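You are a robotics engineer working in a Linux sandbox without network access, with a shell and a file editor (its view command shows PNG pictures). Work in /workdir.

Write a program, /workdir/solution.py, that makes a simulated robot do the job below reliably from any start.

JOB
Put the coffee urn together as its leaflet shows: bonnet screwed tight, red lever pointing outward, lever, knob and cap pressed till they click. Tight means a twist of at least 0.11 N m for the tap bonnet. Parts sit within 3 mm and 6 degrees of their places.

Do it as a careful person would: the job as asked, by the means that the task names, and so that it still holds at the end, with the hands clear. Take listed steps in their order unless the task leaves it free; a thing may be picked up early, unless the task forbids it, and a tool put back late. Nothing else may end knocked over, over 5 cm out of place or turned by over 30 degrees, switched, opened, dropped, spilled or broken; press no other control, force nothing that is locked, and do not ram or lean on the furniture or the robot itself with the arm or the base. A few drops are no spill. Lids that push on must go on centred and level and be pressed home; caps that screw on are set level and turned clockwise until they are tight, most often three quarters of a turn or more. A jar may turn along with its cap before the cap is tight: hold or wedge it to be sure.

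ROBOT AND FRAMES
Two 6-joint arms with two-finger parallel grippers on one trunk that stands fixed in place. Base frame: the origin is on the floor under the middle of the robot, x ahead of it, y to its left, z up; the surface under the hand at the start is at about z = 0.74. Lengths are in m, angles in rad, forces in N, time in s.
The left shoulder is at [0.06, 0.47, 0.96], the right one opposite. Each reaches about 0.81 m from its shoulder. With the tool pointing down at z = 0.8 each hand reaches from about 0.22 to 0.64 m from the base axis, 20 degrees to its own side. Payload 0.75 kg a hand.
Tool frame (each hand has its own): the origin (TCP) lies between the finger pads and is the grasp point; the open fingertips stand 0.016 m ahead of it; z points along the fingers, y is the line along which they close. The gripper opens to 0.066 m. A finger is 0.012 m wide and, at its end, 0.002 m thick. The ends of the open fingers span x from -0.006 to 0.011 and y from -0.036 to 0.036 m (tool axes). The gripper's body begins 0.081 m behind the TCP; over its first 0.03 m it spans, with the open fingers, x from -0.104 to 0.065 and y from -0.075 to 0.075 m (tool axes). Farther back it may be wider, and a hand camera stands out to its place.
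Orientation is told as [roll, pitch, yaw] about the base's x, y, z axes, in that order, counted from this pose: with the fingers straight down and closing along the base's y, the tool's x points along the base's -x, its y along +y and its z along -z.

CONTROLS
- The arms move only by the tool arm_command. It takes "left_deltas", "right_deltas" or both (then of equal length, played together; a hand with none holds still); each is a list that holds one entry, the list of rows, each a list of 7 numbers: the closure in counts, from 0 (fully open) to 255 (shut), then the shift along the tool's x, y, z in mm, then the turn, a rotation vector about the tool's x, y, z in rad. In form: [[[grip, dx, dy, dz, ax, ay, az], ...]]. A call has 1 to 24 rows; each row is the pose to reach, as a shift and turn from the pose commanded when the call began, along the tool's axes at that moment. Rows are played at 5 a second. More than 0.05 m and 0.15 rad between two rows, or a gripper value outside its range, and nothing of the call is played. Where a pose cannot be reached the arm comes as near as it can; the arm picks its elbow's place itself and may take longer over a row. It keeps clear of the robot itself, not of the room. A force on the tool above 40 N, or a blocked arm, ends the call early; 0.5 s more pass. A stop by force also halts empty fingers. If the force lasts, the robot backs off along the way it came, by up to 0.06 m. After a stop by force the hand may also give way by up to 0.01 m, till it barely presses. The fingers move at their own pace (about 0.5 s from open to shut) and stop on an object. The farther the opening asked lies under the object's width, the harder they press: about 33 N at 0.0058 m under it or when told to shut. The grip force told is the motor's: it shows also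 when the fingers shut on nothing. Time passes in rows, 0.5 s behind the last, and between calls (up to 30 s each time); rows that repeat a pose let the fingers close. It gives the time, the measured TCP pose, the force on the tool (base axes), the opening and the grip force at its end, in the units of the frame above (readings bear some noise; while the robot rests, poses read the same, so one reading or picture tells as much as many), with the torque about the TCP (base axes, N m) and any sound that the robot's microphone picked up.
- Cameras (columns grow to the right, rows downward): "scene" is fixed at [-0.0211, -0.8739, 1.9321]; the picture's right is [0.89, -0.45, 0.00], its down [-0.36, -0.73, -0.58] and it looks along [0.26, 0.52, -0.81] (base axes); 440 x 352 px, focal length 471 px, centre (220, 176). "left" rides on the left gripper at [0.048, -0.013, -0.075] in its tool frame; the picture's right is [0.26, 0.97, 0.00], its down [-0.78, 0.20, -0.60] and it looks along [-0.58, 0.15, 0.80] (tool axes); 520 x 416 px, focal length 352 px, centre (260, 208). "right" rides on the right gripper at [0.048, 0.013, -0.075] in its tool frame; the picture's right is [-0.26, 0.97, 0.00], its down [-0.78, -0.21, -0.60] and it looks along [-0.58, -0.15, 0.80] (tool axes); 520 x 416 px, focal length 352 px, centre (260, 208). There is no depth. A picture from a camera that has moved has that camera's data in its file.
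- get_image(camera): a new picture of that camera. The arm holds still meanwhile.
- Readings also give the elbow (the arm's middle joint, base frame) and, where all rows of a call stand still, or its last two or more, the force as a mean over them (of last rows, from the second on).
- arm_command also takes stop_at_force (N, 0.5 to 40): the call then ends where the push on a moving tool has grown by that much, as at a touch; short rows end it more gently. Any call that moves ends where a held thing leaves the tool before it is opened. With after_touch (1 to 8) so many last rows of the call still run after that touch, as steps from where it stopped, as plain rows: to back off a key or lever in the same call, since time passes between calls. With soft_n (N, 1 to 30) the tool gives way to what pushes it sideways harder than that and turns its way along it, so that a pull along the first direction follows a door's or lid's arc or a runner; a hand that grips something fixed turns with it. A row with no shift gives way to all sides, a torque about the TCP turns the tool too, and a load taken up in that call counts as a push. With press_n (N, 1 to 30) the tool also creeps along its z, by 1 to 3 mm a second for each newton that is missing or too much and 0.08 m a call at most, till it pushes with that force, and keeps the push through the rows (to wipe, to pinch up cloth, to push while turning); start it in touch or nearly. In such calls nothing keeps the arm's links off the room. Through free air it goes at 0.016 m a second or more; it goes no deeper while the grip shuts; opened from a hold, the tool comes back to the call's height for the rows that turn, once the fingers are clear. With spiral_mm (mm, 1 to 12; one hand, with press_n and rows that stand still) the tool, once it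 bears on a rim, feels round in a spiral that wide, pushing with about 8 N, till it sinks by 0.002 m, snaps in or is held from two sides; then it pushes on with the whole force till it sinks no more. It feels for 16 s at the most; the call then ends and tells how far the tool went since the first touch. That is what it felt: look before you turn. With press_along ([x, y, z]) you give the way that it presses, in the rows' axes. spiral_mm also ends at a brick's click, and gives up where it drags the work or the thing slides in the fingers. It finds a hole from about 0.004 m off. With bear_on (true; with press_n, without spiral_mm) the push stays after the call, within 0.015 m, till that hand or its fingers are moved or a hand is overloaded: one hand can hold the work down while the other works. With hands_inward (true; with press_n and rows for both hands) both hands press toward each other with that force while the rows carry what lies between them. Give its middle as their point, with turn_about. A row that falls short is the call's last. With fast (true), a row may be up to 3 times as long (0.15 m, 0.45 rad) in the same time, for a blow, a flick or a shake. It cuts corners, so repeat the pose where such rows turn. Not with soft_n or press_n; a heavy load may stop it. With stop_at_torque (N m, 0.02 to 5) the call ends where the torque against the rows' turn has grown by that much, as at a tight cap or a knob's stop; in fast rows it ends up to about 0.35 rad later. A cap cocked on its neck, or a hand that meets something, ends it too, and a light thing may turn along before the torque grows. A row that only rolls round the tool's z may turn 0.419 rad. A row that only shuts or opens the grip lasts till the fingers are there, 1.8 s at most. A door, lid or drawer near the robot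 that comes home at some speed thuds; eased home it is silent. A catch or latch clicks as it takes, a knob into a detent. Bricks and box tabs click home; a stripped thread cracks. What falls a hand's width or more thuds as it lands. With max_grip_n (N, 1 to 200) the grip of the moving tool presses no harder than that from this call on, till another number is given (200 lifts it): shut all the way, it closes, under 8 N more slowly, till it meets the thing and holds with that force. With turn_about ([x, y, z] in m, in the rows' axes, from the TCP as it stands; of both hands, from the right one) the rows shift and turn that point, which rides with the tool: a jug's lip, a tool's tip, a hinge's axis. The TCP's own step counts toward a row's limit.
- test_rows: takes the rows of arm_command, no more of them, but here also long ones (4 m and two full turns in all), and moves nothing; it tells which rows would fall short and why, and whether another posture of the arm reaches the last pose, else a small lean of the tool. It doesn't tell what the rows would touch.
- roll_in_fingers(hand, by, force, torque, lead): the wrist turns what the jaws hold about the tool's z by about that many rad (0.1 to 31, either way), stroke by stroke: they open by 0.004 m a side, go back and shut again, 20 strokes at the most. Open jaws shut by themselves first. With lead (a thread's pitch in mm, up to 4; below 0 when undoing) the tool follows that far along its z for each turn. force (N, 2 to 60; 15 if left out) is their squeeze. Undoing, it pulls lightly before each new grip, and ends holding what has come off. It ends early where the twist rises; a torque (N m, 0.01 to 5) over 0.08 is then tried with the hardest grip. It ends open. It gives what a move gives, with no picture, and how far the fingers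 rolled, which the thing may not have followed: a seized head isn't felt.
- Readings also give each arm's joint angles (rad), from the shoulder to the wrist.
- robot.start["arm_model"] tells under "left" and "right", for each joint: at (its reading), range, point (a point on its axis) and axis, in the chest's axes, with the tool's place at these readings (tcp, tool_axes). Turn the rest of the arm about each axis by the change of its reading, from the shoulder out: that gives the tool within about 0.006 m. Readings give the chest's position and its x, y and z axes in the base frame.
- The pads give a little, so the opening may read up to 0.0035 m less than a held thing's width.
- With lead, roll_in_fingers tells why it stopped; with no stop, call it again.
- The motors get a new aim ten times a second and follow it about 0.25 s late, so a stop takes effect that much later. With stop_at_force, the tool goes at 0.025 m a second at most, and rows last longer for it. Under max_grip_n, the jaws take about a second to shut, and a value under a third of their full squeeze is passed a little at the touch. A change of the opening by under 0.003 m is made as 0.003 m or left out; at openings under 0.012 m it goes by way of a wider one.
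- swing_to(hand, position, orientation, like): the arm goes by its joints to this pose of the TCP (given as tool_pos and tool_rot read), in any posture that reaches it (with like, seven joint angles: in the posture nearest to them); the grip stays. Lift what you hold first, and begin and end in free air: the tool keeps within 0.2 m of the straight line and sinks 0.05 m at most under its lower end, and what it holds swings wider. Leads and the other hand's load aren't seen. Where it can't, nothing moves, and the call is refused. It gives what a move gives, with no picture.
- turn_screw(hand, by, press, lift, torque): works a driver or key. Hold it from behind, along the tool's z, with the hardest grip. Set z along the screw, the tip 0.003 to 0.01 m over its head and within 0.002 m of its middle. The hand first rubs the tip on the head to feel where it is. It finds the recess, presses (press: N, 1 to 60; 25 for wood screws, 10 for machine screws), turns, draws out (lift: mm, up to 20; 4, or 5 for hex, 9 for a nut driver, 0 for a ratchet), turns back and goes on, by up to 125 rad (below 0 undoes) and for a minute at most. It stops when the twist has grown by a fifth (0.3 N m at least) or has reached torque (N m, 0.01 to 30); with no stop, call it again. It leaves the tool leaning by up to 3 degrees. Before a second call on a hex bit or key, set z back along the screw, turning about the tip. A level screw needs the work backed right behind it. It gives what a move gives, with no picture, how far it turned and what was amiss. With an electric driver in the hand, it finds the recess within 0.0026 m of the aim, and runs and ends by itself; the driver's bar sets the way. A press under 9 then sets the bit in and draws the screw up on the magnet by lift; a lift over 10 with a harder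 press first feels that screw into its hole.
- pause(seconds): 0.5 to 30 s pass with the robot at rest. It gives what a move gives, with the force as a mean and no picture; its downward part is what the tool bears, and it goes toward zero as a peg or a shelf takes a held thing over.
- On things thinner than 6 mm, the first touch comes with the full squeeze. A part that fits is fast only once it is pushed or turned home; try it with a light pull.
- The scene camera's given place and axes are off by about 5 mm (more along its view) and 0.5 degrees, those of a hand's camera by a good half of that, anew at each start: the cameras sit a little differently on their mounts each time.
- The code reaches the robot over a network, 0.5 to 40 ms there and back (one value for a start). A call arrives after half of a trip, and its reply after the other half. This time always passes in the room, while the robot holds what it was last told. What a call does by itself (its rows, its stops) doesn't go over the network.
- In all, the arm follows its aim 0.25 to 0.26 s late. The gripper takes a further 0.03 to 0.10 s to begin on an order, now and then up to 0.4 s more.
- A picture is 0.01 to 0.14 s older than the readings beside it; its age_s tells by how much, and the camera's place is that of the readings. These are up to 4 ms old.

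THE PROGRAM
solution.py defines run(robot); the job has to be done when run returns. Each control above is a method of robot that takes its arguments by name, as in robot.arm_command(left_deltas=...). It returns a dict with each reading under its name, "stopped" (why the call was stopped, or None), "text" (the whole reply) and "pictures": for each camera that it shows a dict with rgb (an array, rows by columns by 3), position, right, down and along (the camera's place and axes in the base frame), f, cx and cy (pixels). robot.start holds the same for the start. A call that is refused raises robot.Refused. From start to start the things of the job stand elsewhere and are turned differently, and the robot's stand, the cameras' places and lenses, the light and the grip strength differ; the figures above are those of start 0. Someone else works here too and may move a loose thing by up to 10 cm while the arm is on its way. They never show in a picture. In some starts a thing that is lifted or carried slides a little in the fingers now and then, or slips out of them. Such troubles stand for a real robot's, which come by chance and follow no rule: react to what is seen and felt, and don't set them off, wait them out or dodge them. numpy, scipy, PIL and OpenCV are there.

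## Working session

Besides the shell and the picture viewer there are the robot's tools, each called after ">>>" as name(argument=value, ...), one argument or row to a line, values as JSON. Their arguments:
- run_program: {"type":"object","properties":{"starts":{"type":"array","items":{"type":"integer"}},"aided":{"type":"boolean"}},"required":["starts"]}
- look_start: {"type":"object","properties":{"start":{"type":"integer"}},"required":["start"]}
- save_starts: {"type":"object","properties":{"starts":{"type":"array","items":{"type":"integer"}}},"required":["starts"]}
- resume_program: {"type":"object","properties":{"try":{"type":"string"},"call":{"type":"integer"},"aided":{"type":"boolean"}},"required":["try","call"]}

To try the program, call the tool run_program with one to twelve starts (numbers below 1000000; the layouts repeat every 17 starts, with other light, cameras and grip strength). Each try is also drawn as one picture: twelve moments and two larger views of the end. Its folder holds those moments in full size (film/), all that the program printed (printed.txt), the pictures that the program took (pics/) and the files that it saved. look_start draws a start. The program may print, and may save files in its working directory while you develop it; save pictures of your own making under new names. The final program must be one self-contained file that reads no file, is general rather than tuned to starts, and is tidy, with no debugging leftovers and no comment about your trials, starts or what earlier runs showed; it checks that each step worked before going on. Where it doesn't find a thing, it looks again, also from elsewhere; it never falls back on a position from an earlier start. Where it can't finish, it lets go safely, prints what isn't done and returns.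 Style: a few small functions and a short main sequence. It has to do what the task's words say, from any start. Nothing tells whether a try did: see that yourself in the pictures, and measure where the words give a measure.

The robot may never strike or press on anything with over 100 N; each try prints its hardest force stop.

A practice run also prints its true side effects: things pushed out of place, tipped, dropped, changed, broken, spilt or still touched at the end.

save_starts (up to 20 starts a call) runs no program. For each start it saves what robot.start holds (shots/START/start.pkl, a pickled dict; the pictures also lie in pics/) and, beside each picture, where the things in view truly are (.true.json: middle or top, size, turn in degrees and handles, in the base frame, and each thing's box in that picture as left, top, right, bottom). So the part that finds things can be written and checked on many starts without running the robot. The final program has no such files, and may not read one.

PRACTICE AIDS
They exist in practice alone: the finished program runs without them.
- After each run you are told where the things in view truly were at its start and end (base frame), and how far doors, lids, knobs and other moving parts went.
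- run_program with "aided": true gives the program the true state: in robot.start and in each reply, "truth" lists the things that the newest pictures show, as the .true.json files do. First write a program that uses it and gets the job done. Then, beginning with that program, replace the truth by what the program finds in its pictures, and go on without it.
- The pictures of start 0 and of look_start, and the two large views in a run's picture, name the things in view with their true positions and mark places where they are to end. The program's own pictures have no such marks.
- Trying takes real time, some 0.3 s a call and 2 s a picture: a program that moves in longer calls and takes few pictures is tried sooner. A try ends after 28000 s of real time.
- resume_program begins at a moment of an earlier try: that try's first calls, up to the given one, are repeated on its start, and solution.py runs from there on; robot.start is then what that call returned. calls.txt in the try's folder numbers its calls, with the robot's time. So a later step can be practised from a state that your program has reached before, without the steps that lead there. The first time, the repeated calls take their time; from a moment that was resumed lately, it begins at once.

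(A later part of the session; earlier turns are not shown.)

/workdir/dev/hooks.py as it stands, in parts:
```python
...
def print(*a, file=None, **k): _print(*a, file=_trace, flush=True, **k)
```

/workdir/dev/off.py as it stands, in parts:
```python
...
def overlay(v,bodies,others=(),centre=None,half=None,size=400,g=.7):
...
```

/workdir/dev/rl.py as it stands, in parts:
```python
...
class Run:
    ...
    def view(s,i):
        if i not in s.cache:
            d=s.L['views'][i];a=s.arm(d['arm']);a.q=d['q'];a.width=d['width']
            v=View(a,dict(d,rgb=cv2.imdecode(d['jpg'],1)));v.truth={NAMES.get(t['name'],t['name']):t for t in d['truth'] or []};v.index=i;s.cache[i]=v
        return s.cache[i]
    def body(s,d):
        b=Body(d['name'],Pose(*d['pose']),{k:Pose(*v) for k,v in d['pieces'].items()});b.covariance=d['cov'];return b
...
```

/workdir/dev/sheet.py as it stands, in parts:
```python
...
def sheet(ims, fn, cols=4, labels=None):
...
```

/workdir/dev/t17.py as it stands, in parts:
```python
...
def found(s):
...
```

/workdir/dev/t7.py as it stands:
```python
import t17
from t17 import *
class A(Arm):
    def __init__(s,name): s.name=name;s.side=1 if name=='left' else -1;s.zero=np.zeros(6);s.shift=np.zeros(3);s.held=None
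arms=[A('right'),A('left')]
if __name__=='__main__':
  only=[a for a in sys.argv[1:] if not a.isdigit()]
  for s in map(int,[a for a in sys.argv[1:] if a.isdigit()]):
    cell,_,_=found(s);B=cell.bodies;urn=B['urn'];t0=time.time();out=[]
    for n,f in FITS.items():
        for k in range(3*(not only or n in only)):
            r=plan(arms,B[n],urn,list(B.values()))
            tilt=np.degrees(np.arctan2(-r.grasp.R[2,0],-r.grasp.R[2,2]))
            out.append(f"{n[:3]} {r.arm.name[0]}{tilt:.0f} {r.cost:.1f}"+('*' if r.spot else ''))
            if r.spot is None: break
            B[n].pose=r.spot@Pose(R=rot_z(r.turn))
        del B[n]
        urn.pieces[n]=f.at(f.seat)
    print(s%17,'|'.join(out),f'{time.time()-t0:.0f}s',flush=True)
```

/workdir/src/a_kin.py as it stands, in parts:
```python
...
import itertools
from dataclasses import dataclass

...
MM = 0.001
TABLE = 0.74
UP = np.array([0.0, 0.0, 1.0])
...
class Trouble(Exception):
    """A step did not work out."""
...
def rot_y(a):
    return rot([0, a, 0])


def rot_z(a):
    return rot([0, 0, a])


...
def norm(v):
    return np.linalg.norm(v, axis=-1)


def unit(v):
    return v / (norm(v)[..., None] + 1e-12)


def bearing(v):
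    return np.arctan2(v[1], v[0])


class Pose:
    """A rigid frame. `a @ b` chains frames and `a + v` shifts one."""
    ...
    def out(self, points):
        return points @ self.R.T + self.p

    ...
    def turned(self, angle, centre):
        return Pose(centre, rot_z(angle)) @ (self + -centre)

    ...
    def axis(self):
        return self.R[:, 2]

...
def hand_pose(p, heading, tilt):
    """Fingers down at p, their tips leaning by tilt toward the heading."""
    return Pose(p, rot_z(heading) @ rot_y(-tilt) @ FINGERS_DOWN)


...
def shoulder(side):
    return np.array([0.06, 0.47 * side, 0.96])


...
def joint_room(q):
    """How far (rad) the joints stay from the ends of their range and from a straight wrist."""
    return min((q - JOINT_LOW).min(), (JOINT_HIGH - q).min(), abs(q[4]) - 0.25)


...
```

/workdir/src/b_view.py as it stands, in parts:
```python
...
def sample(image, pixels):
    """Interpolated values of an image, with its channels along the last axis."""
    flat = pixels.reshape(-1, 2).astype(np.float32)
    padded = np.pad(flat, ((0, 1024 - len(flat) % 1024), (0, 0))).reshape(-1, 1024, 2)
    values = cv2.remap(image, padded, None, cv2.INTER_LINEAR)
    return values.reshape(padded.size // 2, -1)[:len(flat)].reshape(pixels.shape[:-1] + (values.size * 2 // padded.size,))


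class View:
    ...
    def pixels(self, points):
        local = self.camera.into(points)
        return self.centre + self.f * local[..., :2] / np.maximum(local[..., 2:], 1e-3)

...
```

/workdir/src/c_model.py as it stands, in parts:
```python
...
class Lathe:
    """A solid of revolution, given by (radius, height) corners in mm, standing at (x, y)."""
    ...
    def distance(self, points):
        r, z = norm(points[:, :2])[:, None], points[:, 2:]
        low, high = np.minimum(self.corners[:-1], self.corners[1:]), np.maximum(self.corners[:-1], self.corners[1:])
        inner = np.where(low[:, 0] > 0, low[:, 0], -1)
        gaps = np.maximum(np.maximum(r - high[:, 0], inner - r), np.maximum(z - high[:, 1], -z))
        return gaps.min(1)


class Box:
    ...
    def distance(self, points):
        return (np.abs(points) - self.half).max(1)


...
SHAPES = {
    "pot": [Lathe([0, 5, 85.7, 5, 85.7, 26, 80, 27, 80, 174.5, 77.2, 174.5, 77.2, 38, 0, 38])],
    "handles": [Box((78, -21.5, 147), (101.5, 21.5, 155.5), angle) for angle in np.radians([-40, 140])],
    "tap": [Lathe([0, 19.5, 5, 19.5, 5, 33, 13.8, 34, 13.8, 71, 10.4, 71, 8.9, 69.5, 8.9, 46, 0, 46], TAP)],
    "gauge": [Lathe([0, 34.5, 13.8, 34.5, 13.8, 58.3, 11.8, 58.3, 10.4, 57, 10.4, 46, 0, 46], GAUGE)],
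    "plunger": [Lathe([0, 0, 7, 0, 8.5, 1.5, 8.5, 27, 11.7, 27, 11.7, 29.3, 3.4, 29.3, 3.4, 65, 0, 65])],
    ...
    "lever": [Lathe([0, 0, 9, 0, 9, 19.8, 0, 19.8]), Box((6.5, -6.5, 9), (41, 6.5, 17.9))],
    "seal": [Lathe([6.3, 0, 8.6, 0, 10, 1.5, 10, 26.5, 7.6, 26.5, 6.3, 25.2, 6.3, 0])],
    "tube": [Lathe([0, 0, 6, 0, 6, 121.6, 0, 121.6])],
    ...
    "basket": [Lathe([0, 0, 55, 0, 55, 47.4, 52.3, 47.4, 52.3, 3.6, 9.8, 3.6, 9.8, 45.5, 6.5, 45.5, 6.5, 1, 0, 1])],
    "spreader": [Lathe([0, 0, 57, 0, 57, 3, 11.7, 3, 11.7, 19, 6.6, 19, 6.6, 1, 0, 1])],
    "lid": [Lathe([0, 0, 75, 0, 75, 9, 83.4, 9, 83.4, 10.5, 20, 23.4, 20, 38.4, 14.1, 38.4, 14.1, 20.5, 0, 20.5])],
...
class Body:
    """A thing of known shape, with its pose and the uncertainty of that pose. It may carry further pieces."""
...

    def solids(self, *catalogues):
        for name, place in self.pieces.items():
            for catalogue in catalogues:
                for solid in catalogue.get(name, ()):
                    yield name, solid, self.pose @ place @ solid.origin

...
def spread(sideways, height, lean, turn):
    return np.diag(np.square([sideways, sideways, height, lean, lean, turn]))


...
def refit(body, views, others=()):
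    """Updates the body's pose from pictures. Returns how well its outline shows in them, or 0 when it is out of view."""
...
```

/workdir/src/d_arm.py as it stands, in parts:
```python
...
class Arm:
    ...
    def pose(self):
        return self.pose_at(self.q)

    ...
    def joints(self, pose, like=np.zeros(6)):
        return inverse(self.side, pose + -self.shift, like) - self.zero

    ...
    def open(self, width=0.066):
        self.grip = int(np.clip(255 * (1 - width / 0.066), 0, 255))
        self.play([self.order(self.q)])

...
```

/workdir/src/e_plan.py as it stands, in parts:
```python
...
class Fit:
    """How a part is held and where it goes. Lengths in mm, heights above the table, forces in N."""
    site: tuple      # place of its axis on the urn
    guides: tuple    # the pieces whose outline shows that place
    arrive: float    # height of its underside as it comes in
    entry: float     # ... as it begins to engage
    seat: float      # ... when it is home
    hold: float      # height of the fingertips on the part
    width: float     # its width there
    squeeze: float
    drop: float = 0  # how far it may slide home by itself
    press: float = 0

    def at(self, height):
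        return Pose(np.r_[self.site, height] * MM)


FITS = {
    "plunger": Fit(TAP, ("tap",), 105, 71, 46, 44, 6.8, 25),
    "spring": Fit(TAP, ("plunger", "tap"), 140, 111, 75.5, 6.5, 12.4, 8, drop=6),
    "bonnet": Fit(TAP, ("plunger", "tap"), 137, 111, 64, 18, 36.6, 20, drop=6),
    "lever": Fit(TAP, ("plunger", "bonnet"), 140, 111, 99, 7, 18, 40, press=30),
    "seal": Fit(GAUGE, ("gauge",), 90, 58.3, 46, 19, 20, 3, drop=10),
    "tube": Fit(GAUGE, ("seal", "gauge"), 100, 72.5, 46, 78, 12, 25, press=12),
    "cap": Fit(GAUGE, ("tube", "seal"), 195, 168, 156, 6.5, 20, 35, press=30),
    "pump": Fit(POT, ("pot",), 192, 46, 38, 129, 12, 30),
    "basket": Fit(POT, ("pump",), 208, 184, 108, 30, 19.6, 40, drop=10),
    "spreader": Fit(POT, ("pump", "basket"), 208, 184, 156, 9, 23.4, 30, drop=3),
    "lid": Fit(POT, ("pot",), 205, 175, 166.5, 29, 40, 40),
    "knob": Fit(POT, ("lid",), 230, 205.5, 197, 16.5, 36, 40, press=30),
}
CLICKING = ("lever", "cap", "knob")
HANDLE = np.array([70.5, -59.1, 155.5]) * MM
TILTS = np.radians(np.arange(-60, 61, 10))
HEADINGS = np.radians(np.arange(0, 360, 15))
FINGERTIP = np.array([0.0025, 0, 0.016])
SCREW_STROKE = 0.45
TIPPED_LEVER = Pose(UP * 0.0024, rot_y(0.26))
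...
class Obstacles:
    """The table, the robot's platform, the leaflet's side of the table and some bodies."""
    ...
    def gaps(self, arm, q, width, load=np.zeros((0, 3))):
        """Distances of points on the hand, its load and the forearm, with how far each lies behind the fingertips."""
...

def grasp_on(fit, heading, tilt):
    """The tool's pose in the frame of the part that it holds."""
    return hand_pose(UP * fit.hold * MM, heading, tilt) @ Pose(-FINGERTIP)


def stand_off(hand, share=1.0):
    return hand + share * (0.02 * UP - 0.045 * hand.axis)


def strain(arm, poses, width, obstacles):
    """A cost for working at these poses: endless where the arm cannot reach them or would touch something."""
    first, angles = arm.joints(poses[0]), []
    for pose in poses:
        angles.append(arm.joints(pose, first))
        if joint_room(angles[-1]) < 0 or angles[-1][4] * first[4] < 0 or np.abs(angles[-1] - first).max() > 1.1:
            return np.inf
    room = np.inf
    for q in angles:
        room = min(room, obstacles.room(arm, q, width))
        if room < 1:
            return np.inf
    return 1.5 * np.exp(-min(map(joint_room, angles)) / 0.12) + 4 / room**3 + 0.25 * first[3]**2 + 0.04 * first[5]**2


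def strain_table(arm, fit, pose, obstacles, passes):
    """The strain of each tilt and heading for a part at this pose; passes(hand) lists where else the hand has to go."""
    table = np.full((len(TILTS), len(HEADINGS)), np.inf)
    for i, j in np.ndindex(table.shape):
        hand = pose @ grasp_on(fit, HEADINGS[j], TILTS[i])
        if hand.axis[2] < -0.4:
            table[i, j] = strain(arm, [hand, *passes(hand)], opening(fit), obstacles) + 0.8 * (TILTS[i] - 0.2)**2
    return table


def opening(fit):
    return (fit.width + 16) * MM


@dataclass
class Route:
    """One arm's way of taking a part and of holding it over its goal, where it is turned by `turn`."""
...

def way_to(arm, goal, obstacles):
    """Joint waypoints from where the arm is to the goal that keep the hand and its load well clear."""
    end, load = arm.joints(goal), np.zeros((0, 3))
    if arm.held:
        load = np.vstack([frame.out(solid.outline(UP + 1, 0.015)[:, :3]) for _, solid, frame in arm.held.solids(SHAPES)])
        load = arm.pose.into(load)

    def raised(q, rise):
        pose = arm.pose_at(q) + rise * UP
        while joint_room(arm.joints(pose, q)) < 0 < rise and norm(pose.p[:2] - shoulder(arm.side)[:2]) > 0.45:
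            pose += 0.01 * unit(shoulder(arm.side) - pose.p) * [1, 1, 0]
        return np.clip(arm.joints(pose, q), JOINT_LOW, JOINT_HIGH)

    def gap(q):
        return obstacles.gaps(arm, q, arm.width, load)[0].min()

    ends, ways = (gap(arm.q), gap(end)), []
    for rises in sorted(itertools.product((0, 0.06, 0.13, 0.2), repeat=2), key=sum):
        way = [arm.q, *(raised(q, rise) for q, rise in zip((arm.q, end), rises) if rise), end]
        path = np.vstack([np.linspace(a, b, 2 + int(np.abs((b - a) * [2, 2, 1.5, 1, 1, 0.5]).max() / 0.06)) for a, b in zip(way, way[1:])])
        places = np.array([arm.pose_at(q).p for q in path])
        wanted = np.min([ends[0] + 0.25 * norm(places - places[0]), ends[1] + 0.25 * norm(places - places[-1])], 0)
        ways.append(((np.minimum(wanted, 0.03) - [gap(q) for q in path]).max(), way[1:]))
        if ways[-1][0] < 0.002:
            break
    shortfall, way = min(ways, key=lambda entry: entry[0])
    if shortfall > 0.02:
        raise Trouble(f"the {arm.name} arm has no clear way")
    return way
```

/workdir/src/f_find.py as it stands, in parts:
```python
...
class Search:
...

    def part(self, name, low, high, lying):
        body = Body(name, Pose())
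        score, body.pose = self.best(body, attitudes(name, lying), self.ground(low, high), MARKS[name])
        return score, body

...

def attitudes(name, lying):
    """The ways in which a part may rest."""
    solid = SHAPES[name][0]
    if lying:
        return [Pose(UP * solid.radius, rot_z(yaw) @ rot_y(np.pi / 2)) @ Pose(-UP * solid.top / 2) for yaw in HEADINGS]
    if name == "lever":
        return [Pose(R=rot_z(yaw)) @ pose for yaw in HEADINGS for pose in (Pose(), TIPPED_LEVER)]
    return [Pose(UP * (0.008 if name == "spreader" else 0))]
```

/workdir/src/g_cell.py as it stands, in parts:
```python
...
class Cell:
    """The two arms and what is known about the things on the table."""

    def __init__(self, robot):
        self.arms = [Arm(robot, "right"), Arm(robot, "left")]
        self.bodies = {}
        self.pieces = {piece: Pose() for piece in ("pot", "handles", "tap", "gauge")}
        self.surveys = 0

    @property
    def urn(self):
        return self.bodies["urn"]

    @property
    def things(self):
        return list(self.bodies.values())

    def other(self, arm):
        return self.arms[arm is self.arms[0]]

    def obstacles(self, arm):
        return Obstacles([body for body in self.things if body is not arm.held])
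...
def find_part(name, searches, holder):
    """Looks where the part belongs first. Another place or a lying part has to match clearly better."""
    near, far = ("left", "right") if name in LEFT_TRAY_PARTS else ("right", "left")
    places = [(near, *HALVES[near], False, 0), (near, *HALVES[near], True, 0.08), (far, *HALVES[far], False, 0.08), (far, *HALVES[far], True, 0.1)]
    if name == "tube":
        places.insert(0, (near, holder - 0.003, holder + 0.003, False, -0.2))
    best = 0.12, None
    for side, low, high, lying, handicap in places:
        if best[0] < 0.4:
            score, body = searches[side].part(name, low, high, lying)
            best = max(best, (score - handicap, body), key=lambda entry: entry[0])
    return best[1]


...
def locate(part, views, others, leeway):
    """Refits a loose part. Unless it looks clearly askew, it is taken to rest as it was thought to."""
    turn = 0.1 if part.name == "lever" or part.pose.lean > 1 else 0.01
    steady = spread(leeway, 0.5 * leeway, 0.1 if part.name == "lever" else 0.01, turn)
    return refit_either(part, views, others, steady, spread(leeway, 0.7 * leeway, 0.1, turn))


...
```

View /workdir/view/a.png

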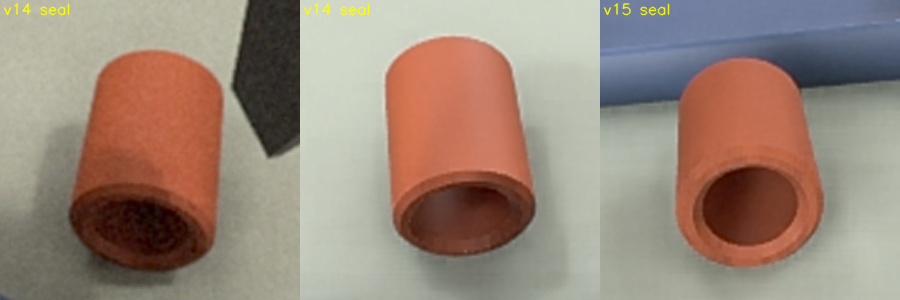

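```bash
cd /workdir/dev; cat > t18.py <<'EOF'
from rl import *
ims=[];lab=[]
for run,i in (('017_start25',14),('017_start32',14),('017_start32',15)):
    r=Run(run);v=r.view(i)
    f=[f for f in r.L['fits'] if f['after']['name']=='seal'][0];b=r.body(f['after']);p0=b.pose
    for flip in (0,1):
        b.pose=p0@Pose(UP*.0265,rot_y(np.pi)) if flip else p0
        b.covariance=spread(2*MM,1*MM,.03,.1);refit(b,[v]);b.covariance=spread(1*MM,1*MM,.03,.1);q=refit(b,[v])
        ims.append(overlay(v,[b],[],b.pose.out(UP*.013),.02,300));lab.append(f"{run[-2:]} v{i} top->cam {b.pose.axis@unit(v.camera.p-b.pose.p):.1f} q{q:.2f}");print(lab[-1])
sheet(ims,'/workdir/view/a.png',2,lab)
EOF
python3 t18.py
```

```text
25 v14 top->cam 0.7 q0.57
25 v14 top->cam -0.6 q0.53
32 v14 top->cam -0.6 q0.55
32 v14 top->cam 0.7 q0.61
32 v15 top->cam 0.9 q0.61
32 v15 top->cam -0.8 q0.58
```

View /workdir/view/a.png

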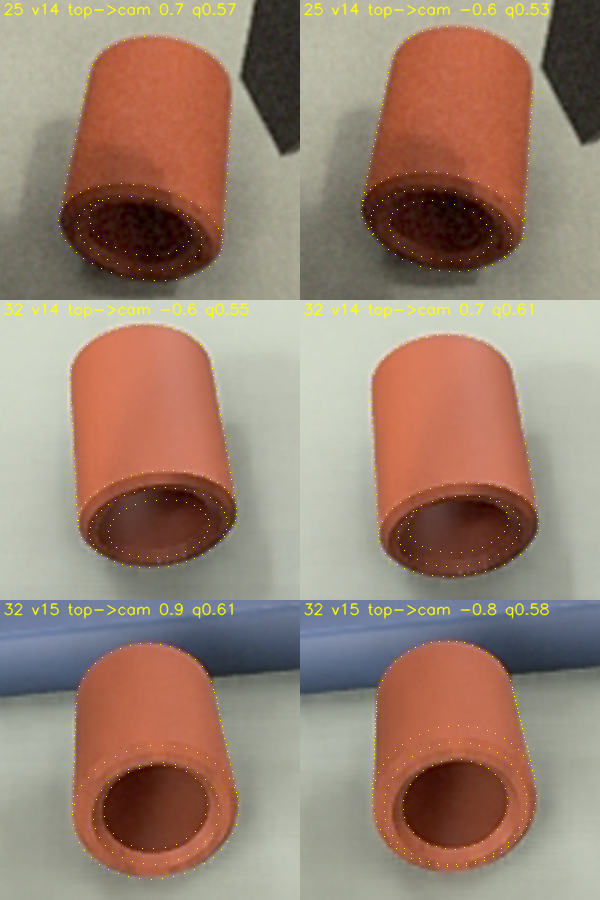

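```bash
cd /workdir/dev; cat > t18.py <<'EOF'
from rl import *
ims=[];lab=[]
SHAPES['seal']=[Lathe([6.3,1.3,7.6,0,9,0,10,1,10,25.5,9,26.5,7.6,26.5,6.3,25.2,6.3,1.3])]
for run,i in (('017_start25',14),('017_start32',14),('017_start32',15)):
    r=Run(run);v=r.view(i)
    f=[f for f in r.L['fits'] if f['after']['name']=='seal'][0];b=r.body(f['after'])
    if b.pose.axis@(v.camera.p-b.pose.p)<0: b.pose=b.pose@Pose(UP*.0265,rot_y(np.pi))
    b.covariance=spread(2*MM,1*MM,.03,.1);refit(b,[v]);b.covariance=spread(1*MM,1*MM,.03,.1);q=refit(b,[v])
    e=unit(v.camera.p-b.pose.out(UP*.0265));x=unit(np.cross(UP,b.pose.axis));y=np.cross(b.pose.axis,x)
    g=np.linspace(-.013,.013,390);P=b.pose.out(UP*.0265)+g[None,:,None]*x-g[:,None,None]*y
    im=sample(v.rgb.astype(np.float32),v.pixels(P))[...,0];im=np.clip((im-np.percentile(im,1))/(np.percentile(im[90:300,40:350],99.5)-np.percentile(im,1)),0,1)
    im=np.dstack([im*255]*3).astype(np.uint8).copy()
    for rr in (6.3,7.6,9,10):
        for a in (0,np.pi/2,np.pi,-np.pi/2): cv2.circle(im,(int(195+15*rr*np.cos(a)),int(195+15*rr*np.sin(a))),2,(255,255,0),-1)
    ims.append(im);lab.append(f"{run[-2:]} v{i} q{q:.2f}");print(lab[-1])
sheet(ims,'/workdir/view/a.png',3,lab)
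EOF
python3 t18.py
```

```text
25 v14 q0.64
32 v14 q0.65
32 v15 q0.63
```

View /workdir/view/a.png

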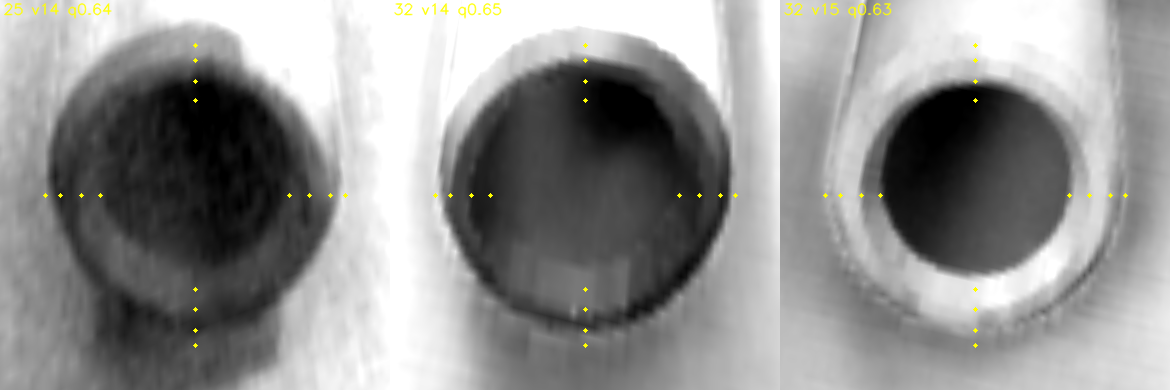

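```bash
cd /workdir
python3 - <<'EOF'
p='/workdir/src/c_model.py';s=open(p).read()
s=s.replace('[6.3, 0, 8.6, 0, 10, 1.5, 10, 26.5, 7.6, 26.5, 6.3, 25.2, 6.3, 0]','[6.3, 1.3, 7.6, 0, 8.7, 0, 10, 1.3, 10, 25.2, 8.7, 26.5, 7.6, 26.5, 6.3, 25.2, 6.3, 1.3]')
open(p,'w').write(s)
p='/workdir/src/e_plan.py';s=open(p).read()
a=s.index('def grasp_on');b=s.index('def way_to')
s=s[:a]+'''def grasp_on(fit, heading, tilt):
    """The tool's pose in the frame of the part that it holds. Leaning fingers reach a little past its axis."""
    past = 0.004 * np.sin(tilt) * abs(np.sin(tilt)) * rot_z(heading)[:, 0]
    return hand_pose(UP * fit.hold * MM + past, heading, tilt) @ Pose(-FINGERTIP)


def stand_off(hand, share=1.0):
    return hand + share * (0.02 * UP - 0.045 * hand.axis)


def opening(fit):
    return (fit.width + 16) * MM


def strain(arm, poses, width, obstacles):
    """A cost for working at these poses: endless where the arm cannot reach them or would touch something."""
    first, angles = arm.joints(poses[0]), []
    for pose in poses:
        angles.append(arm.joints(pose, first))
        if joint_room(angles[-1]) < 0 or angles[-1][4] * first[4] < 0 or np.abs(angles[-1] - first).max() > 1.1:
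            return np.inf
    room = np.inf
    for q in angles:
        room = min(room, obstacles.room(arm, q, width))
        if room < 1:
            return np.inf
    return 1.5 * np.exp(-min(map(joint_room, angles)) / 0.12) + 4 / room**3 + 0.25 * first[3]**2 + 0.04 * first[5]**2


def lifting(hand):
    return [stand_off(hand, 0.5), stand_off(hand), hand + 0.04 * UP]


def strain_tables(arms, fit, pose, bodies, passes=lifting):
    """For each arm, the strain of each tilt and heading for a part at this pose; passes(hand) lists where else the hand has to go."""
    tables, obstacles = {arm: np.full((len(TILTS), len(HEADINGS)), np.inf) for arm in arms}, Obstacles(bodies)
    for (i, tilt), (j, heading), arm in itertools.product(enumerate(TILTS), enumerate(HEADINGS), arms):
        hand = pose @ grasp_on(fit, heading, tilt)
        if hand.axis[2] < -0.4:
            tables[arm][i, j] = strain(arm, [hand, *passes(hand)], opening(fit), obstacles) + 0.8 * (tilt - 0.2)**2
    return tables


@dataclass
class Route:
    """One arm's way of taking a part and of holding it over its goal, where it is turned by `turn`."""
    cost: float
    arm: Arm
    grasp: Pose
    turn: float
    spot: Pose = None


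def best_route(fit, takes, puts):
    routes = []
    for arm in takes:
        total = takes[arm][:, :, None] + puts[arm][:, None, :] + np.where(np.eye(len(HEADINGS)), 0, np.inf if fit.keyed else 0)
        i, j, k = np.unravel_index(total.argmin(), total.shape)
        routes.append(Route(total.min(), arm, grasp_on(fit, HEADINGS[j], TILTS[i]), HEADINGS[k] - HEADINGS[j]))
    return min(routes, key=lambda route: route.cost)


def free_spots(name, urn, bodies):
    """A few poses on the bare table in which a part can rest with room around it."""
    obstacles, reach = Obstacles(bodies), max(0.045, SHAPES[name][0].radius + 0.02)
    grid = np.array([(x, y, TABLE) for x in np.arange(0.26, 0.47, 0.02) for y in np.arange(-0.2, 0.25, 0.02)])
    ring = np.array([rot_z(angle)[:, 0] * radius for angle in HEADINGS for radius in np.linspace(0.01, reach, 5)]) + 0.006 * UP
    spots = []
    for spot in sorted(grid, key=lambda spot: norm(spot - urn.pose.p + [0.22, 0, 0])):
        if all(norm(spot - other) > 0.07 for other in spots) and obstacles.distance(spot + ring).min() > 0.002:
            spots.append(spot)
    return [Pose(spot, rot_z(urn.pose.yaw)) @ (TIPPED_LEVER if name == "lever" else Pose()) for spot in spots[:4]]


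def routes_for(arms, part, urn, bodies):
    """The direct route to the urn and, where that is awkward, routes to spots from which a better one leads there."""
    fit, rest = FITS[part.name], [body for body in bodies if body is not part]

    def fitting(hand):
        axis = (urn.pose @ fit.at(0)).p
        strokes = [hand.turned(angle, axis) for angle in (-SCREW_STROKE, SCREW_STROKE) if part.name == "bonnet"]
        return [stand_off(hand), hand + UP * (fit.arrive - fit.seat - fit.drop) * MM, *strokes]

    puts = strain_tables(arms, fit, urn.pose @ fit.at(fit.seat + fit.drop), rest, fitting)
    routes = [best_route(fit, strain_tables(arms, fit, part.pose, bodies), puts)]
    if routes[0].cost > 3 and part.name != "tube":
        high = replace(fit, hold=max(fit.hold, min(13.5, SHAPES[part.name][0].top / MM - 5.5)))
        takes = strain_tables(arms, high, part.pose, bodies)
        for spot in free_spots(part.name, urn, rest):
            there = strain_tables(arms, fit, spot, [*rest, Body(part.name, spot)])
            first = best_route(high, takes, there)
            routes.append(replace(first, cost=first.cost + best_route(fit, there, puts).cost + 1, spot=spot))
    return routes


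def plan(arms, part, urn, bodies):
    """The best route for a part. One that lies and is alike at both ends may be taken either way up."""
    poses, options = [part.pose], []
    if part.name in REVERSIBLE and part.pose.lean > 1:
        poses.append(part.pose @ Pose(UP * SHAPES[part.name][0].top, rot_y(np.pi)))
    for pose in poses:
        part.pose = pose if FITS[part.name].keyed else Pose(pose.p, rot_z(bearing(pose.axis)) @ rot_y(pose.lean))
        options += [(route, part.pose) for route in routes_for(arms, part, urn, bodies)]
    route, part.pose = min(options, key=lambda option: option[0].cost)
    if route.cost == np.inf:
        raise Trouble(f"there is no way to take the {part.name}")
    return route


'''+s[b:]
s=s.replace('''    press: float = 0

''','''    press: float = 5  # the hardest push while it is held
    keyed: bool = False

''').replace('drop: float = 0  #','drop: float = 0   #').replace('site: tuple      #','site: tuple       #').replace('guides: tuple    #','guides: tuple     #').replace('arrive: float    #','arrive: float     #').replace('entry: float     #','entry: float      #').replace('seat: float      #','seat: float       #').replace('hold: float      #','hold: float       #').replace('width: float     #','width: float      #')
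s=s.replace('140, 111, 99, 7, 18, 40, press=30)','140, 111, 99, 7, 18, 40, press=26, keyed=True)')
s=s.replace('90, 58.3, 46, 19, 20, 3, drop=10)','90, 58.3, 46, 19, 20, 6, press=25)')
s=s.replace('46, 78, 12, 25, press=12)','46, 78, 12, 25, press=7)')
s=s.replace('156, 6.5, 20, 35, press=30)','156, 6.5, 20, 35, press=12)')
s=s.replace('197, 16.5, 36, 40, press=30)','197, 16.5, 36, 40, press=22)')
s=s.replace('''CLICKING = ("lever", "cap", "knob")
''','''CLICKING = ("lever", "cap", "knob")
REVERSIBLE = ("spring", "seal", "tube")
''')
open(p,'w').write(s)
p='/workdir/src/a_kin.py';s=open(p).read()
s=s.replace('import dataclass','import dataclass, replace');open(p,'w').write(s)
EOF
cd dev; cat > t19.py <<'EOF'
from t7 import *
arm=arms[0]
for n in ('basket','spreader','lid','knob'):
  for hold in (FITS[n].hold,FITS[n].hold+4):
    f=replace(FITS[n],hold=hold);b=Body(n,Pose((.45,-.47,TABLE)));o=Obstacles([b]);r=[]
    for t in (20,30,40,50,60):
        q=arm.joints(b.pose@grasp_on(f,0,np.radians(t)));g,be=o.gaps(arm,q,opening(f));k=(g/np.clip(0.0012 + 0.06 * be, 0, 0.006)).argmin();r.append(f"{t}: {o.room(arm,q,opening(f)):.1f} ({g[k]*1e3:.0f}mm@{be[k]*1e3:.0f})")
    print(n,hold,r)
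EOF
python3 t19.py; (python3 t7.py 17 26 31 30 lever plunger spring > /tmp/p1.txt 2>&1 & python3 t7.py 25 32 22 19 plunger seal basket > /tmp/p2.txt 2>&1; wait); cat /tmp/p1.txt /tmp/p2.txt
```

```text
basket 30 ['20: 3.5 (12mm@36)', '30: 2.7 (9mm@36)', '40: 1.3 (5mm@44)', '50: 0.0 (0mm@44)', '60: 0.3 (1mm@44)']
basket 34 ['20: 4.1 (9mm@18)', '30: 2.9 (10mm@36)', '40: 2.1 (7mm@36)', '50: 0.4 (1mm@44)', '60: 0.3 (1mm@44)']
spreader 9 ['20: 3.6 (4mm@0)', '30: 2.9 (4mm@0)', '40: 2.3 (3mm@0)', '50: 1.8 (2mm@0)', '60: -0.6 (-4mm@88)']
spreader 13 ['20: 5.1 (9mm@9)', '30: 5.0 (9mm@9)', '40: 4.9 (8mm@9)', '50: 3.2 (19mm@88)', '60: 0.0 (0mm@88)']
lid 29 ['20: 3.2 (4mm@0)', '30: 2.6 (3mm@0)', '40: 2.0 (2mm@0)', '50: 1.5 (2mm@0)', '60: 1.1 (1mm@0)']
lid 33 ['20: 5.0 (9mm@9)', '30: 4.9 (9mm@9)', '40: 4.9 (8mm@9)', '50: 4.0 (24mm@88)', '60: 2.6 (16mm@88)']
knob 16.5 ['20: 4.0 (9mm@18)', '30: 3.9 (9mm@18)', '40: 3.9 (9mm@18)', '50: 3.8 (23mm@88)', '60: 0.6 (4mm@88)']
knob 20.5 ['20: 5.0 (11mm@18)', '30: 4.9 (9mm@9)', '40: 4.9 (8mm@9)', '50: 4.5 (27mm@88)', '60: 1.3 (8mm@88)']
0 plu r10 0.3|spr r20 0.6|lev r-0 2.1*|lev r10 0.4 7s
9 plu r20 0.6|spr r20 0.7|lev r10 3.1*|lev l10 0.3 7s
14 plu r10 0.4|spr r10 0.5|lev r-0 2.0*|lev r10 0.5 7s
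13 plu r30 0.8|spr r10 2.1*|spr l20 0.4|lev r-0 2.0*|lev l10 0.5 11s
Traceback (most recent call last):
  File "/workdir/dev/t7.py", line 12, in <module>
    r=plan(arms,B[n],urn,list(B.values()))
  File "/workdir/src/e_plan.py", line 203, in plan
    raise Trouble(f"there is no way to take the {part.name}")
off.Trouble: there is no way to take the seal
```

```bash
cd /workdir; sed -i 's/208, 184, 108, 30, 19.6/208, 184, 108, 33, 19.6/; s/205, 175, 166.5, 29, 40/205, 175, 166.5, 30, 40/; s/208, 184, 156, 9, 23.4/208, 184, 156, 10, 23.4/' src/e_plan.py; cd dev; cat > t19.py <<'EOF'
from t7 import *
cell,_,_=found(25);B=cell.bodies;part=B['seal'];fit=FITS['seal'];urn=B['urn']
for n in ('plunger','spring','bonnet','lever'): del B[n];urn.pieces[n]=FITS[n].at(FITS[n].seat)
for flip in (0,1):
    pose=part.pose@Pose(UP*.0265,rot_y(np.pi)) if flip else part.pose
    part.pose=Pose(pose.p, rot_z(bearing(pose.axis)) @ rot_y(pose.lean))
    t=strain_tables(arms,fit,part.pose,list(B.values()))[arms[0]];print(part.pose.axis,[(np.degrees(TILTS[i]).round(),j*15,t[i,j].round(1)) for i,j in zip(*np.nonzero(t<99))])
rest=[b for b in B.values() if b is not part]
for spot in free_spots('seal',urn,rest):
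    t=strain_tables(arms,fit,spot,rest+[Body('seal',spot)]);print(spot.p,[t[a].min(1)[[0,1,-2,-1]] for a in arms])
    arm=arms[0];hand=spot@grasp_on(fit,0.8,np.radians(60));q=arm.joints(hand);g,be=Obstacles(rest).gaps(arm,q,opening(fit));print(q,joint_room(q),g.min(),be[g.argmin()])
t=strain_tables(arms,fit,urn.pose@fit.at(46),rest);print([t[a].min(1)[[0,1,-2,-1]] for a in arms])
EOF
python3 t19.py
```

```text
[-1.0 -0.3 -0.0] []
[1.0 0.3 0.0] []
[0.3 0.0 0.7] [array([inf, inf, 1.1, 4.3]), array([inf, inf, 1.1, 4.1])]
[ 1.0  1.5  0.2  0.6  2.4 -2.5] -0.31895453228605986 0.0064145905629524325 0.1
[ 0.3 -0.0  0.7] [array([inf, inf, 0.9, 4.3]), array([inf, inf, 1.8, 4.4])]
[ 1.0  1.5  0.2  0.6  2.3 -2.5] -0.332402917787854 -0.0005282358073521801 0.1
[ 0.4 -0.0  0.7] [array([inf, inf, 1.0, 4.2]), array([inf, inf, 1.1, 4.4])]
[ 0.9  1.5  0.2  0.5  2.4 -2.6] -0.3228884769280098 -0.02157665049688475 0.1
[0.3 0.1 0.7] [array([inf, inf, 1.2, 4.6]), array([inf, inf, 1.0, 4.3])]
[ 1.1  1.5  0.2  0.7  2.3 -2.3] -0.31869574949795054 -0.007699528190914587 0.1
[array([2.1, 1.6, 1.0, 1.1]), array([inf, inf, inf, inf])]
```

```bash
cd /workdir; python3 - <<'EOF'
p='/workdir/src/e_plan.py';s=open(p).read()
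a=s.index('def free_spots');b=s.index('def plan(')
s=s[:a]+'''def free_spots(name, urn, bodies):
    """A few places on the bare table that have room for a part."""
    obstacles, reach = Obstacles(bodies), max(0.045, SHAPES[name][0].radius + 0.02)
    grid = np.array([(x, y, TABLE) for x in np.arange(0.26, 0.47, 0.02) for y in np.arange(-0.2, 0.25, 0.02)])
    ring = np.array([rot_z(angle)[:, 0] * radius for angle in HEADINGS for radius in np.linspace(0.01, reach, 5)]) + 0.006 * UP
    spots = []
    for spot in sorted(grid, key=lambda spot: norm(spot - urn.pose.p + [0.22, 0, 0])):
        if all(norm(spot - other) > 0.07 for other in spots) and obstacles.distance(spot + ring).min() > 0.002:
            spots.append(spot)
    return spots[:4]


def standing(name, yaw):
    """How a part rests upright on a flat surface."""
    return Pose(R=rot_z(yaw)) @ (TIPPED_LEVER if name == "lever" else Pose())


def lying(name, yaw):
    solid = SHAPES[name][0]
    return Pose(UP * solid.radius, rot_z(yaw) @ rot_y(np.pi / 2)) @ Pose(-UP * solid.top / 2)


def routes_for(arms, part, urn, bodies):
    """The direct route to the urn and, where that is awkward, routes to spots from which a better one leads there."""
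    name, fit, rest = part.name, FITS[part.name], [body for body in bodies if body is not part]

    def fitting(hand):
        axis = (urn.pose @ fit.at(0)).p
        strokes = [hand.turned(angle, axis) for angle in (-SCREW_STROKE, SCREW_STROKE) if name == "bonnet"]
        return [stand_off(hand), hand + UP * (fit.arrive - fit.seat - fit.drop) * MM, *strokes]

    def relay(spot, onward):
        there = strain_tables(arms, fit, spot, [*rest, Body(name, spot)])
        route = best_route(high, takes, there)
        return replace(route, cost=route.cost + 1 + onward(there), spot=spot)

    puts = strain_tables(arms, fit, urn.pose @ fit.at(fit.seat + fit.drop), rest, fitting)
    routes = [best_route(fit, strain_tables(arms, fit, part.pose, bodies), puts)]
    routes[0].cost += 4 * (part.fallen and name != "tube")
    if routes[0].cost > 3:
        high = replace(fit, hold=max(fit.hold, min(13.5, SHAPES[name][0].top / MM - 5.5)))
        takes = strain_tables(arms, high, part.pose, bodies)
        for spot in free_spots(name, urn, rest):
            if name != "tube":
                routes.append(relay(standing(name, urn.pose.yaw) + spot, lambda there: best_route(fit, there, puts).cost))
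            if part.fallen:
                routes.append(relay(lying(name, bearing(shoulder(-1) - spot)) + spot, lambda there: 3))
    return routes


'''+s[b:]
s=s.replace('REVERSIBLE and part.pose.lean > 1','REVERSIBLE and part.fallen')
s=s.replace('TILTS = np.radians(np.arange(-60, 61, 10))','TILTS = np.radians([*range(-60, 61, 10), 75, 90, 105])')
open(p,'w').write(s)
p='/workdir/src/c_model.py';s=open(p).read()
s=s.replace('''    def solids(self, *catalogues):''','''    @property
    def fallen(self):
        return self.pose.lean > 1

    def solids(self, *catalogues):''')
open(p,'w').write(s)
p='/workdir/src/f_find.py';s=open(p).read()
a=s.index('def attitudes')
s=s[:a]+'''def attitudes(name, fallen):
    """The ways in which a part may rest."""
    if fallen:
        return [lying(name, yaw) for yaw in HEADINGS]
    if name == "lever":
        return [pose for yaw in HEADINGS for pose in (Pose(R=rot_z(yaw)), standing(name, yaw))]
    return [Pose(UP * (0.008 if name == "spreader" else 0))]
'''
s=s.replace('def part(self, name, low, high, lying)','def part(self, name, low, high, fallen)').replace('attitudes(name, lying), self','attitudes(name, fallen), self')
open(p,'w').write(s)
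p='/workdir/src/g_cell.py';s=open(p).read()
s=s.replace('for side, low, high, lying, handicap','for side, low, high, fallen, handicap').replace('part(name, low, high, lying)','part(name, low, high, fallen)').replace('or part.pose.lean > 1 else','or part.fallen else')
open(p,'w').write(s)
EOF
cd dev; (python3 t7.py 25 32 seal basket > /tmp/p1.txt 2>&1 & python3 t7.py 22 19 plunger seal basket > /tmp/p2.txt 2>&1; wait); cat /tmp/p1.txt /tmp/p2.txt
```

```text
Traceback (most recent call last):
  File "/workdir/dev/t7.py", line 12, in <module>
    r=plan(arms,B[n],urn,list(B.values()))
  File "/workdir/src/e_plan.py", line 220, in plan
    raise Trouble(f"there is no way to take the {part.name}")
off.Trouble: there is no way to take the seal
5 plu r20 0.5|sea r30 0.7|bas r10 3.3*|bas l40 2.1 8s
2 plu r-50 6.6*|plu r10 0.2|sea r20 0.8|bas r20 0.4 8s
```

```bash
cd /workdir/dev; cat > t19.py <<'EOF'
from t7 import *
cell,_,_=found(25);B=cell.bodies;part=B['seal'];fit=FITS['seal'];urn=B['urn'];arm=arms[0]
print(part.pose.out(UP*.013),[(n,b.pose.p.round(2).tolist()) for n,b in B.items() if n in('pump','tube','basket')])
pose=part.pose;part.pose=Pose(pose.p, rot_z(bearing(pose.axis)) @ rot_y(pose.lean))
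for tilt in (50,60,75,90,105):
  for h in (0,180):
    hand=part.pose@grasp_on(fit,np.radians(h),np.radians(tilt))
    if hand.axis[2]>-.4: continue
    q=arm.joints(hand);r=[]
    for n,b in B.items():
        g,be=Obstacles([b]).gaps(arm,q,opening(fit));k=(g/np.clip(0.0012 + 0.06 * be, 0, 0.006));r.append((round(k.min(),1),n,round(be[k.argmin()]*1e3)))
    print(tilt,h,q,round(joint_room(q),2),[round(joint_room(arm.joints(p,q)),2) for p in lifting(hand)],sorted(r)[:3])
EOF
python3 t19.py
```

```text
[ 0.6 -0.4  0.7] [('basket', [0.5, -0.27, 0.74]), ('pump', [0.56, -0.5, 0.74]), ('tube', [0.45, -0.4, 0.74])]
50 0 [ 0.1  0.7  1.8 -1.1 -0.1 -2.2] -0.11 [np.float64(-0.12), np.float64(-0.12), np.float64(-0.13)] [(np.float64(-0.1), 'right tray', 104), (np.float64(-0.0), 'tube', 100), (np.float64(0.1), 'pump', 93)]
60 0 [0.1 0.7 1.7 0.4 0.2 2.6] -0.0 [np.float64(0.03), np.float64(0.08), np.float64(0.08)] [(np.float64(0.5), 'pump', 116), (np.float64(0.5), 'tube', 156), (np.float64(2.0), 'right tray', 18)]
75 0 [0.1 0.8 1.4 0.1 0.7 2.9] 0.01 [np.float64(0.01), np.float64(0.01), np.float64(0.0)] [(np.float64(0.5), 'tube', 156), (np.float64(2.2), 'pump', 116), (np.float64(3.5), 'right tray', 18)]
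90 0 [0.1 0.9 1.1 0.0 1.1 3.0] -0.05 [np.float64(-0.05), np.float64(-0.05), np.float64(-0.05)] [(np.float64(4.8), 'basket', 0), (np.float64(4.8), 'bonnet', 0), (np.float64(4.8), 'cap', 0)]
105 0 [ 0.1  1.3  0.3 -0.0  1.7  3.0] -0.13 [np.float64(-0.16), np.float64(-0.16), np.float64(-0.09)] [(np.float64(2.0), 'basket', 88), (np.float64(2.0), 'bonnet', 88), (np.float64(2.0), 'cap', 88)]
```

```bash
cd /workdir; python3 - <<'EOF'
p='/workdir/src/e_plan.py';s=open(p).read()
s=s.replace('''        for spot in free_spots(name, urn, rest):
''','''        for spot, turn in zip(free_spots(name, urn, rest), (0, -1.2, 0, 1.2)):
''').replace('bearing(shoulder(-1) - spot)) + spot','bearing(spot - shoulder(-1)) + turn) + spot')
s=s.replace('[*range(-60, 61, 10), 75, 90, 105]','[-90, -75, *range(-60, 61, 10), 75, 90]')
open(p,'w').write(s)
EOF
cd dev; sed -i 's/range(3\*(not/range(4*(not/' t7.py; (python3 t7.py 25 seal > /tmp/p1.txt 2>&1 & python3 t7.py 32 seal > /tmp/p2.txt 2>&1; wait); cat /tmp/p1.txt /tmp/p2.txt
```

```text
8 sea r-75 8.6*|sea r75 6.6*|sea r75 6.6*|sea r75 6.6* 35s
15 sea r50 3.2*|sea r20 0.7 9s
```

```bash
cd /workdir/dev; cat > t19.py <<'EOF'
from t7 import *
cell,_,_=found(25);B=cell.bodies;part=B['seal'];fit=FITS['seal'];urn=B['urn'];arm=arms[0]
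for n in ('plunger','spring','bonnet','lever'): del B[n];urn.pieces[n]=FITS[n].at(FITS[n].seat)
rest=[b for b in B.values() if b is not part]
for spot in free_spots('seal',urn,rest)[:2]:
  for turn in (0,.6,1.2,1.8,2.4,-.6,-1.2,-1.8,-2.4):
    part.pose=lying('seal',bearing(spot-shoulder(-1))+turn)+spot
    t=strain_tables(arms,fit,part.pose,list(B.values()));print((spot*1e3).round(),turn,[t[a].min(1)[-5:] for a in arms])
EOF
python3 t19.py
```

```text
[320.0  40.0 740.0] 0 [array([inf, inf, inf, inf, inf]), array([inf, inf, inf, inf, inf])]
[320.0  40.0 740.0] 0.6 [array([inf, inf, inf, inf, inf]), array([inf, 3.1, inf, inf, inf])]
[320.0  40.0 740.0] 1.2 [array([inf, inf, inf, inf, inf]), array([inf, inf, inf, inf, inf])]
[320.0  40.0 740.0] 1.8 [array([inf, inf, inf, inf, 2.9]), array([inf, inf, inf, inf, 2.6])]
[320.0  40.0 740.0] 2.4 [array([inf, inf, inf, 3.9, inf]), array([inf, inf, inf, 3.8, inf])]
[320.0  40.0 740.0] -0.6 [array([inf, inf, inf, inf, inf]), array([inf, inf, inf, inf, inf])]
[320.0  40.0 740.0] -1.2 [array([inf, inf, inf, inf, 5.8]), array([inf, inf, inf, inf, 5.3])]
[320.0  40.0 740.0] -1.8 [array([inf, inf, inf, inf, inf]), array([inf, inf, inf, inf, inf])]
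[320.0  40.0 740.0] -2.4 [array([inf, 1.0, 1.0, 2.4, inf]), array([inf, inf, inf, 2.5, inf])]
[280.0 -20.0 740.0] 0 [array([inf, inf, inf, inf, 1.9]), array([inf, inf, inf, inf, 2.1])]
[280.0 -20.0 740.0] 0.6 [array([inf, inf, inf, 1.3, 1.6]), array([inf, inf, 2.2, 1.6, 2.6])]
[280.0 -20.0 740.0] 1.2 [array([inf, inf, inf, inf, 1.7]), array([inf, inf, inf, inf, 2.3])]
[280.0 -20.0 740.0] 1.8 [array([inf, inf, inf, inf, 1.7]), array([inf, inf, inf, inf, 1.9])]
[280.0 -20.0 740.0] 2.4 [array([inf, inf, inf, inf, 1.8]), array([inf, inf, inf, inf, 1.8])]
[280.0 -20.0 740.0] -0.6 [array([inf, inf, inf, inf, 1.7]), array([inf, inf, inf, inf, 1.9])]
[280.0 -20.0 740.0] -1.2 [array([inf, inf, inf, 1.3, 1.6]), array([inf, inf, inf, 1.7, 1.7])]
[280.0 -20.0 740.0] -1.8 [array([inf, 0.9, 0.9, 1.2, 1.7]), array([inf, inf, inf, inf, 1.7])]
[280.0 -20.0 740.0] -2.4 [array([inf, inf, 1.1, 1.3, 1.8]), array([inf, inf, inf, inf, 1.7])]
```

```bash
cd /workdir; python3 - <<'EOF'
p='/workdir/src/e_plan.py';s=open(p).read()
a=s.index('    def relay(spot');b=s.index('def plan(')
s=s[:a]+'''    def tables(pose):
        return strain_tables(arms, fit, pose, [*rest, Body(name, pose)])

    def relay(spot, there, onward):
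        route = best_route(high, takes, there)
        return replace(route, cost=route.cost + 1 + onward, spot=spot)

    puts = strain_tables(arms, fit, urn.pose @ fit.at(fit.seat + fit.drop), rest, fitting)
    routes = [best_route(fit, tables(part.pose), puts)]
    routes[0].cost += 4 * (part.fallen and name != "tube")
    if routes[0].cost < 3:
        return routes
    high = replace(fit, hold=max(fit.hold, min(13.5, SHAPES[name][0].top / MM - 5.5)))
    takes = strain_tables(arms, high, part.pose, bodies)
    for spot in free_spots(name, urn, rest):
        goal, onward = puts, 0
        if name != "tube":
            goal = tables(standing(name, urn.pose.yaw) + spot)
            onward = best_route(fit, goal, puts).cost
            routes.append(relay(standing(name, urn.pose.yaw) + spot, goal, onward))
        for yaw in HEADINGS[::3] if part.fallen and min(route.cost for route in routes) > 8 else ():
            there = tables(lying(name, yaw) + spot)
            routes.append(relay(lying(name, yaw) + spot, there, best_route(fit, there, goal).cost + onward + 2))
    return routes


'''+s[b:]
open(p,'w').write(s)
EOF
cd dev; (python3 t7.py 25 seal > /tmp/p1.txt 2>&1 & python3 t7.py 32 seal > /tmp/p2.txt 2>&1; wait); cat /tmp/p1.txt /tmp/p2.txt
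```

```text
8 sea r-75 9.8*|sea r50 3.3*|sea r20 0.6 31s
15 sea r50 3.2*|sea r20 0.7 13s
```

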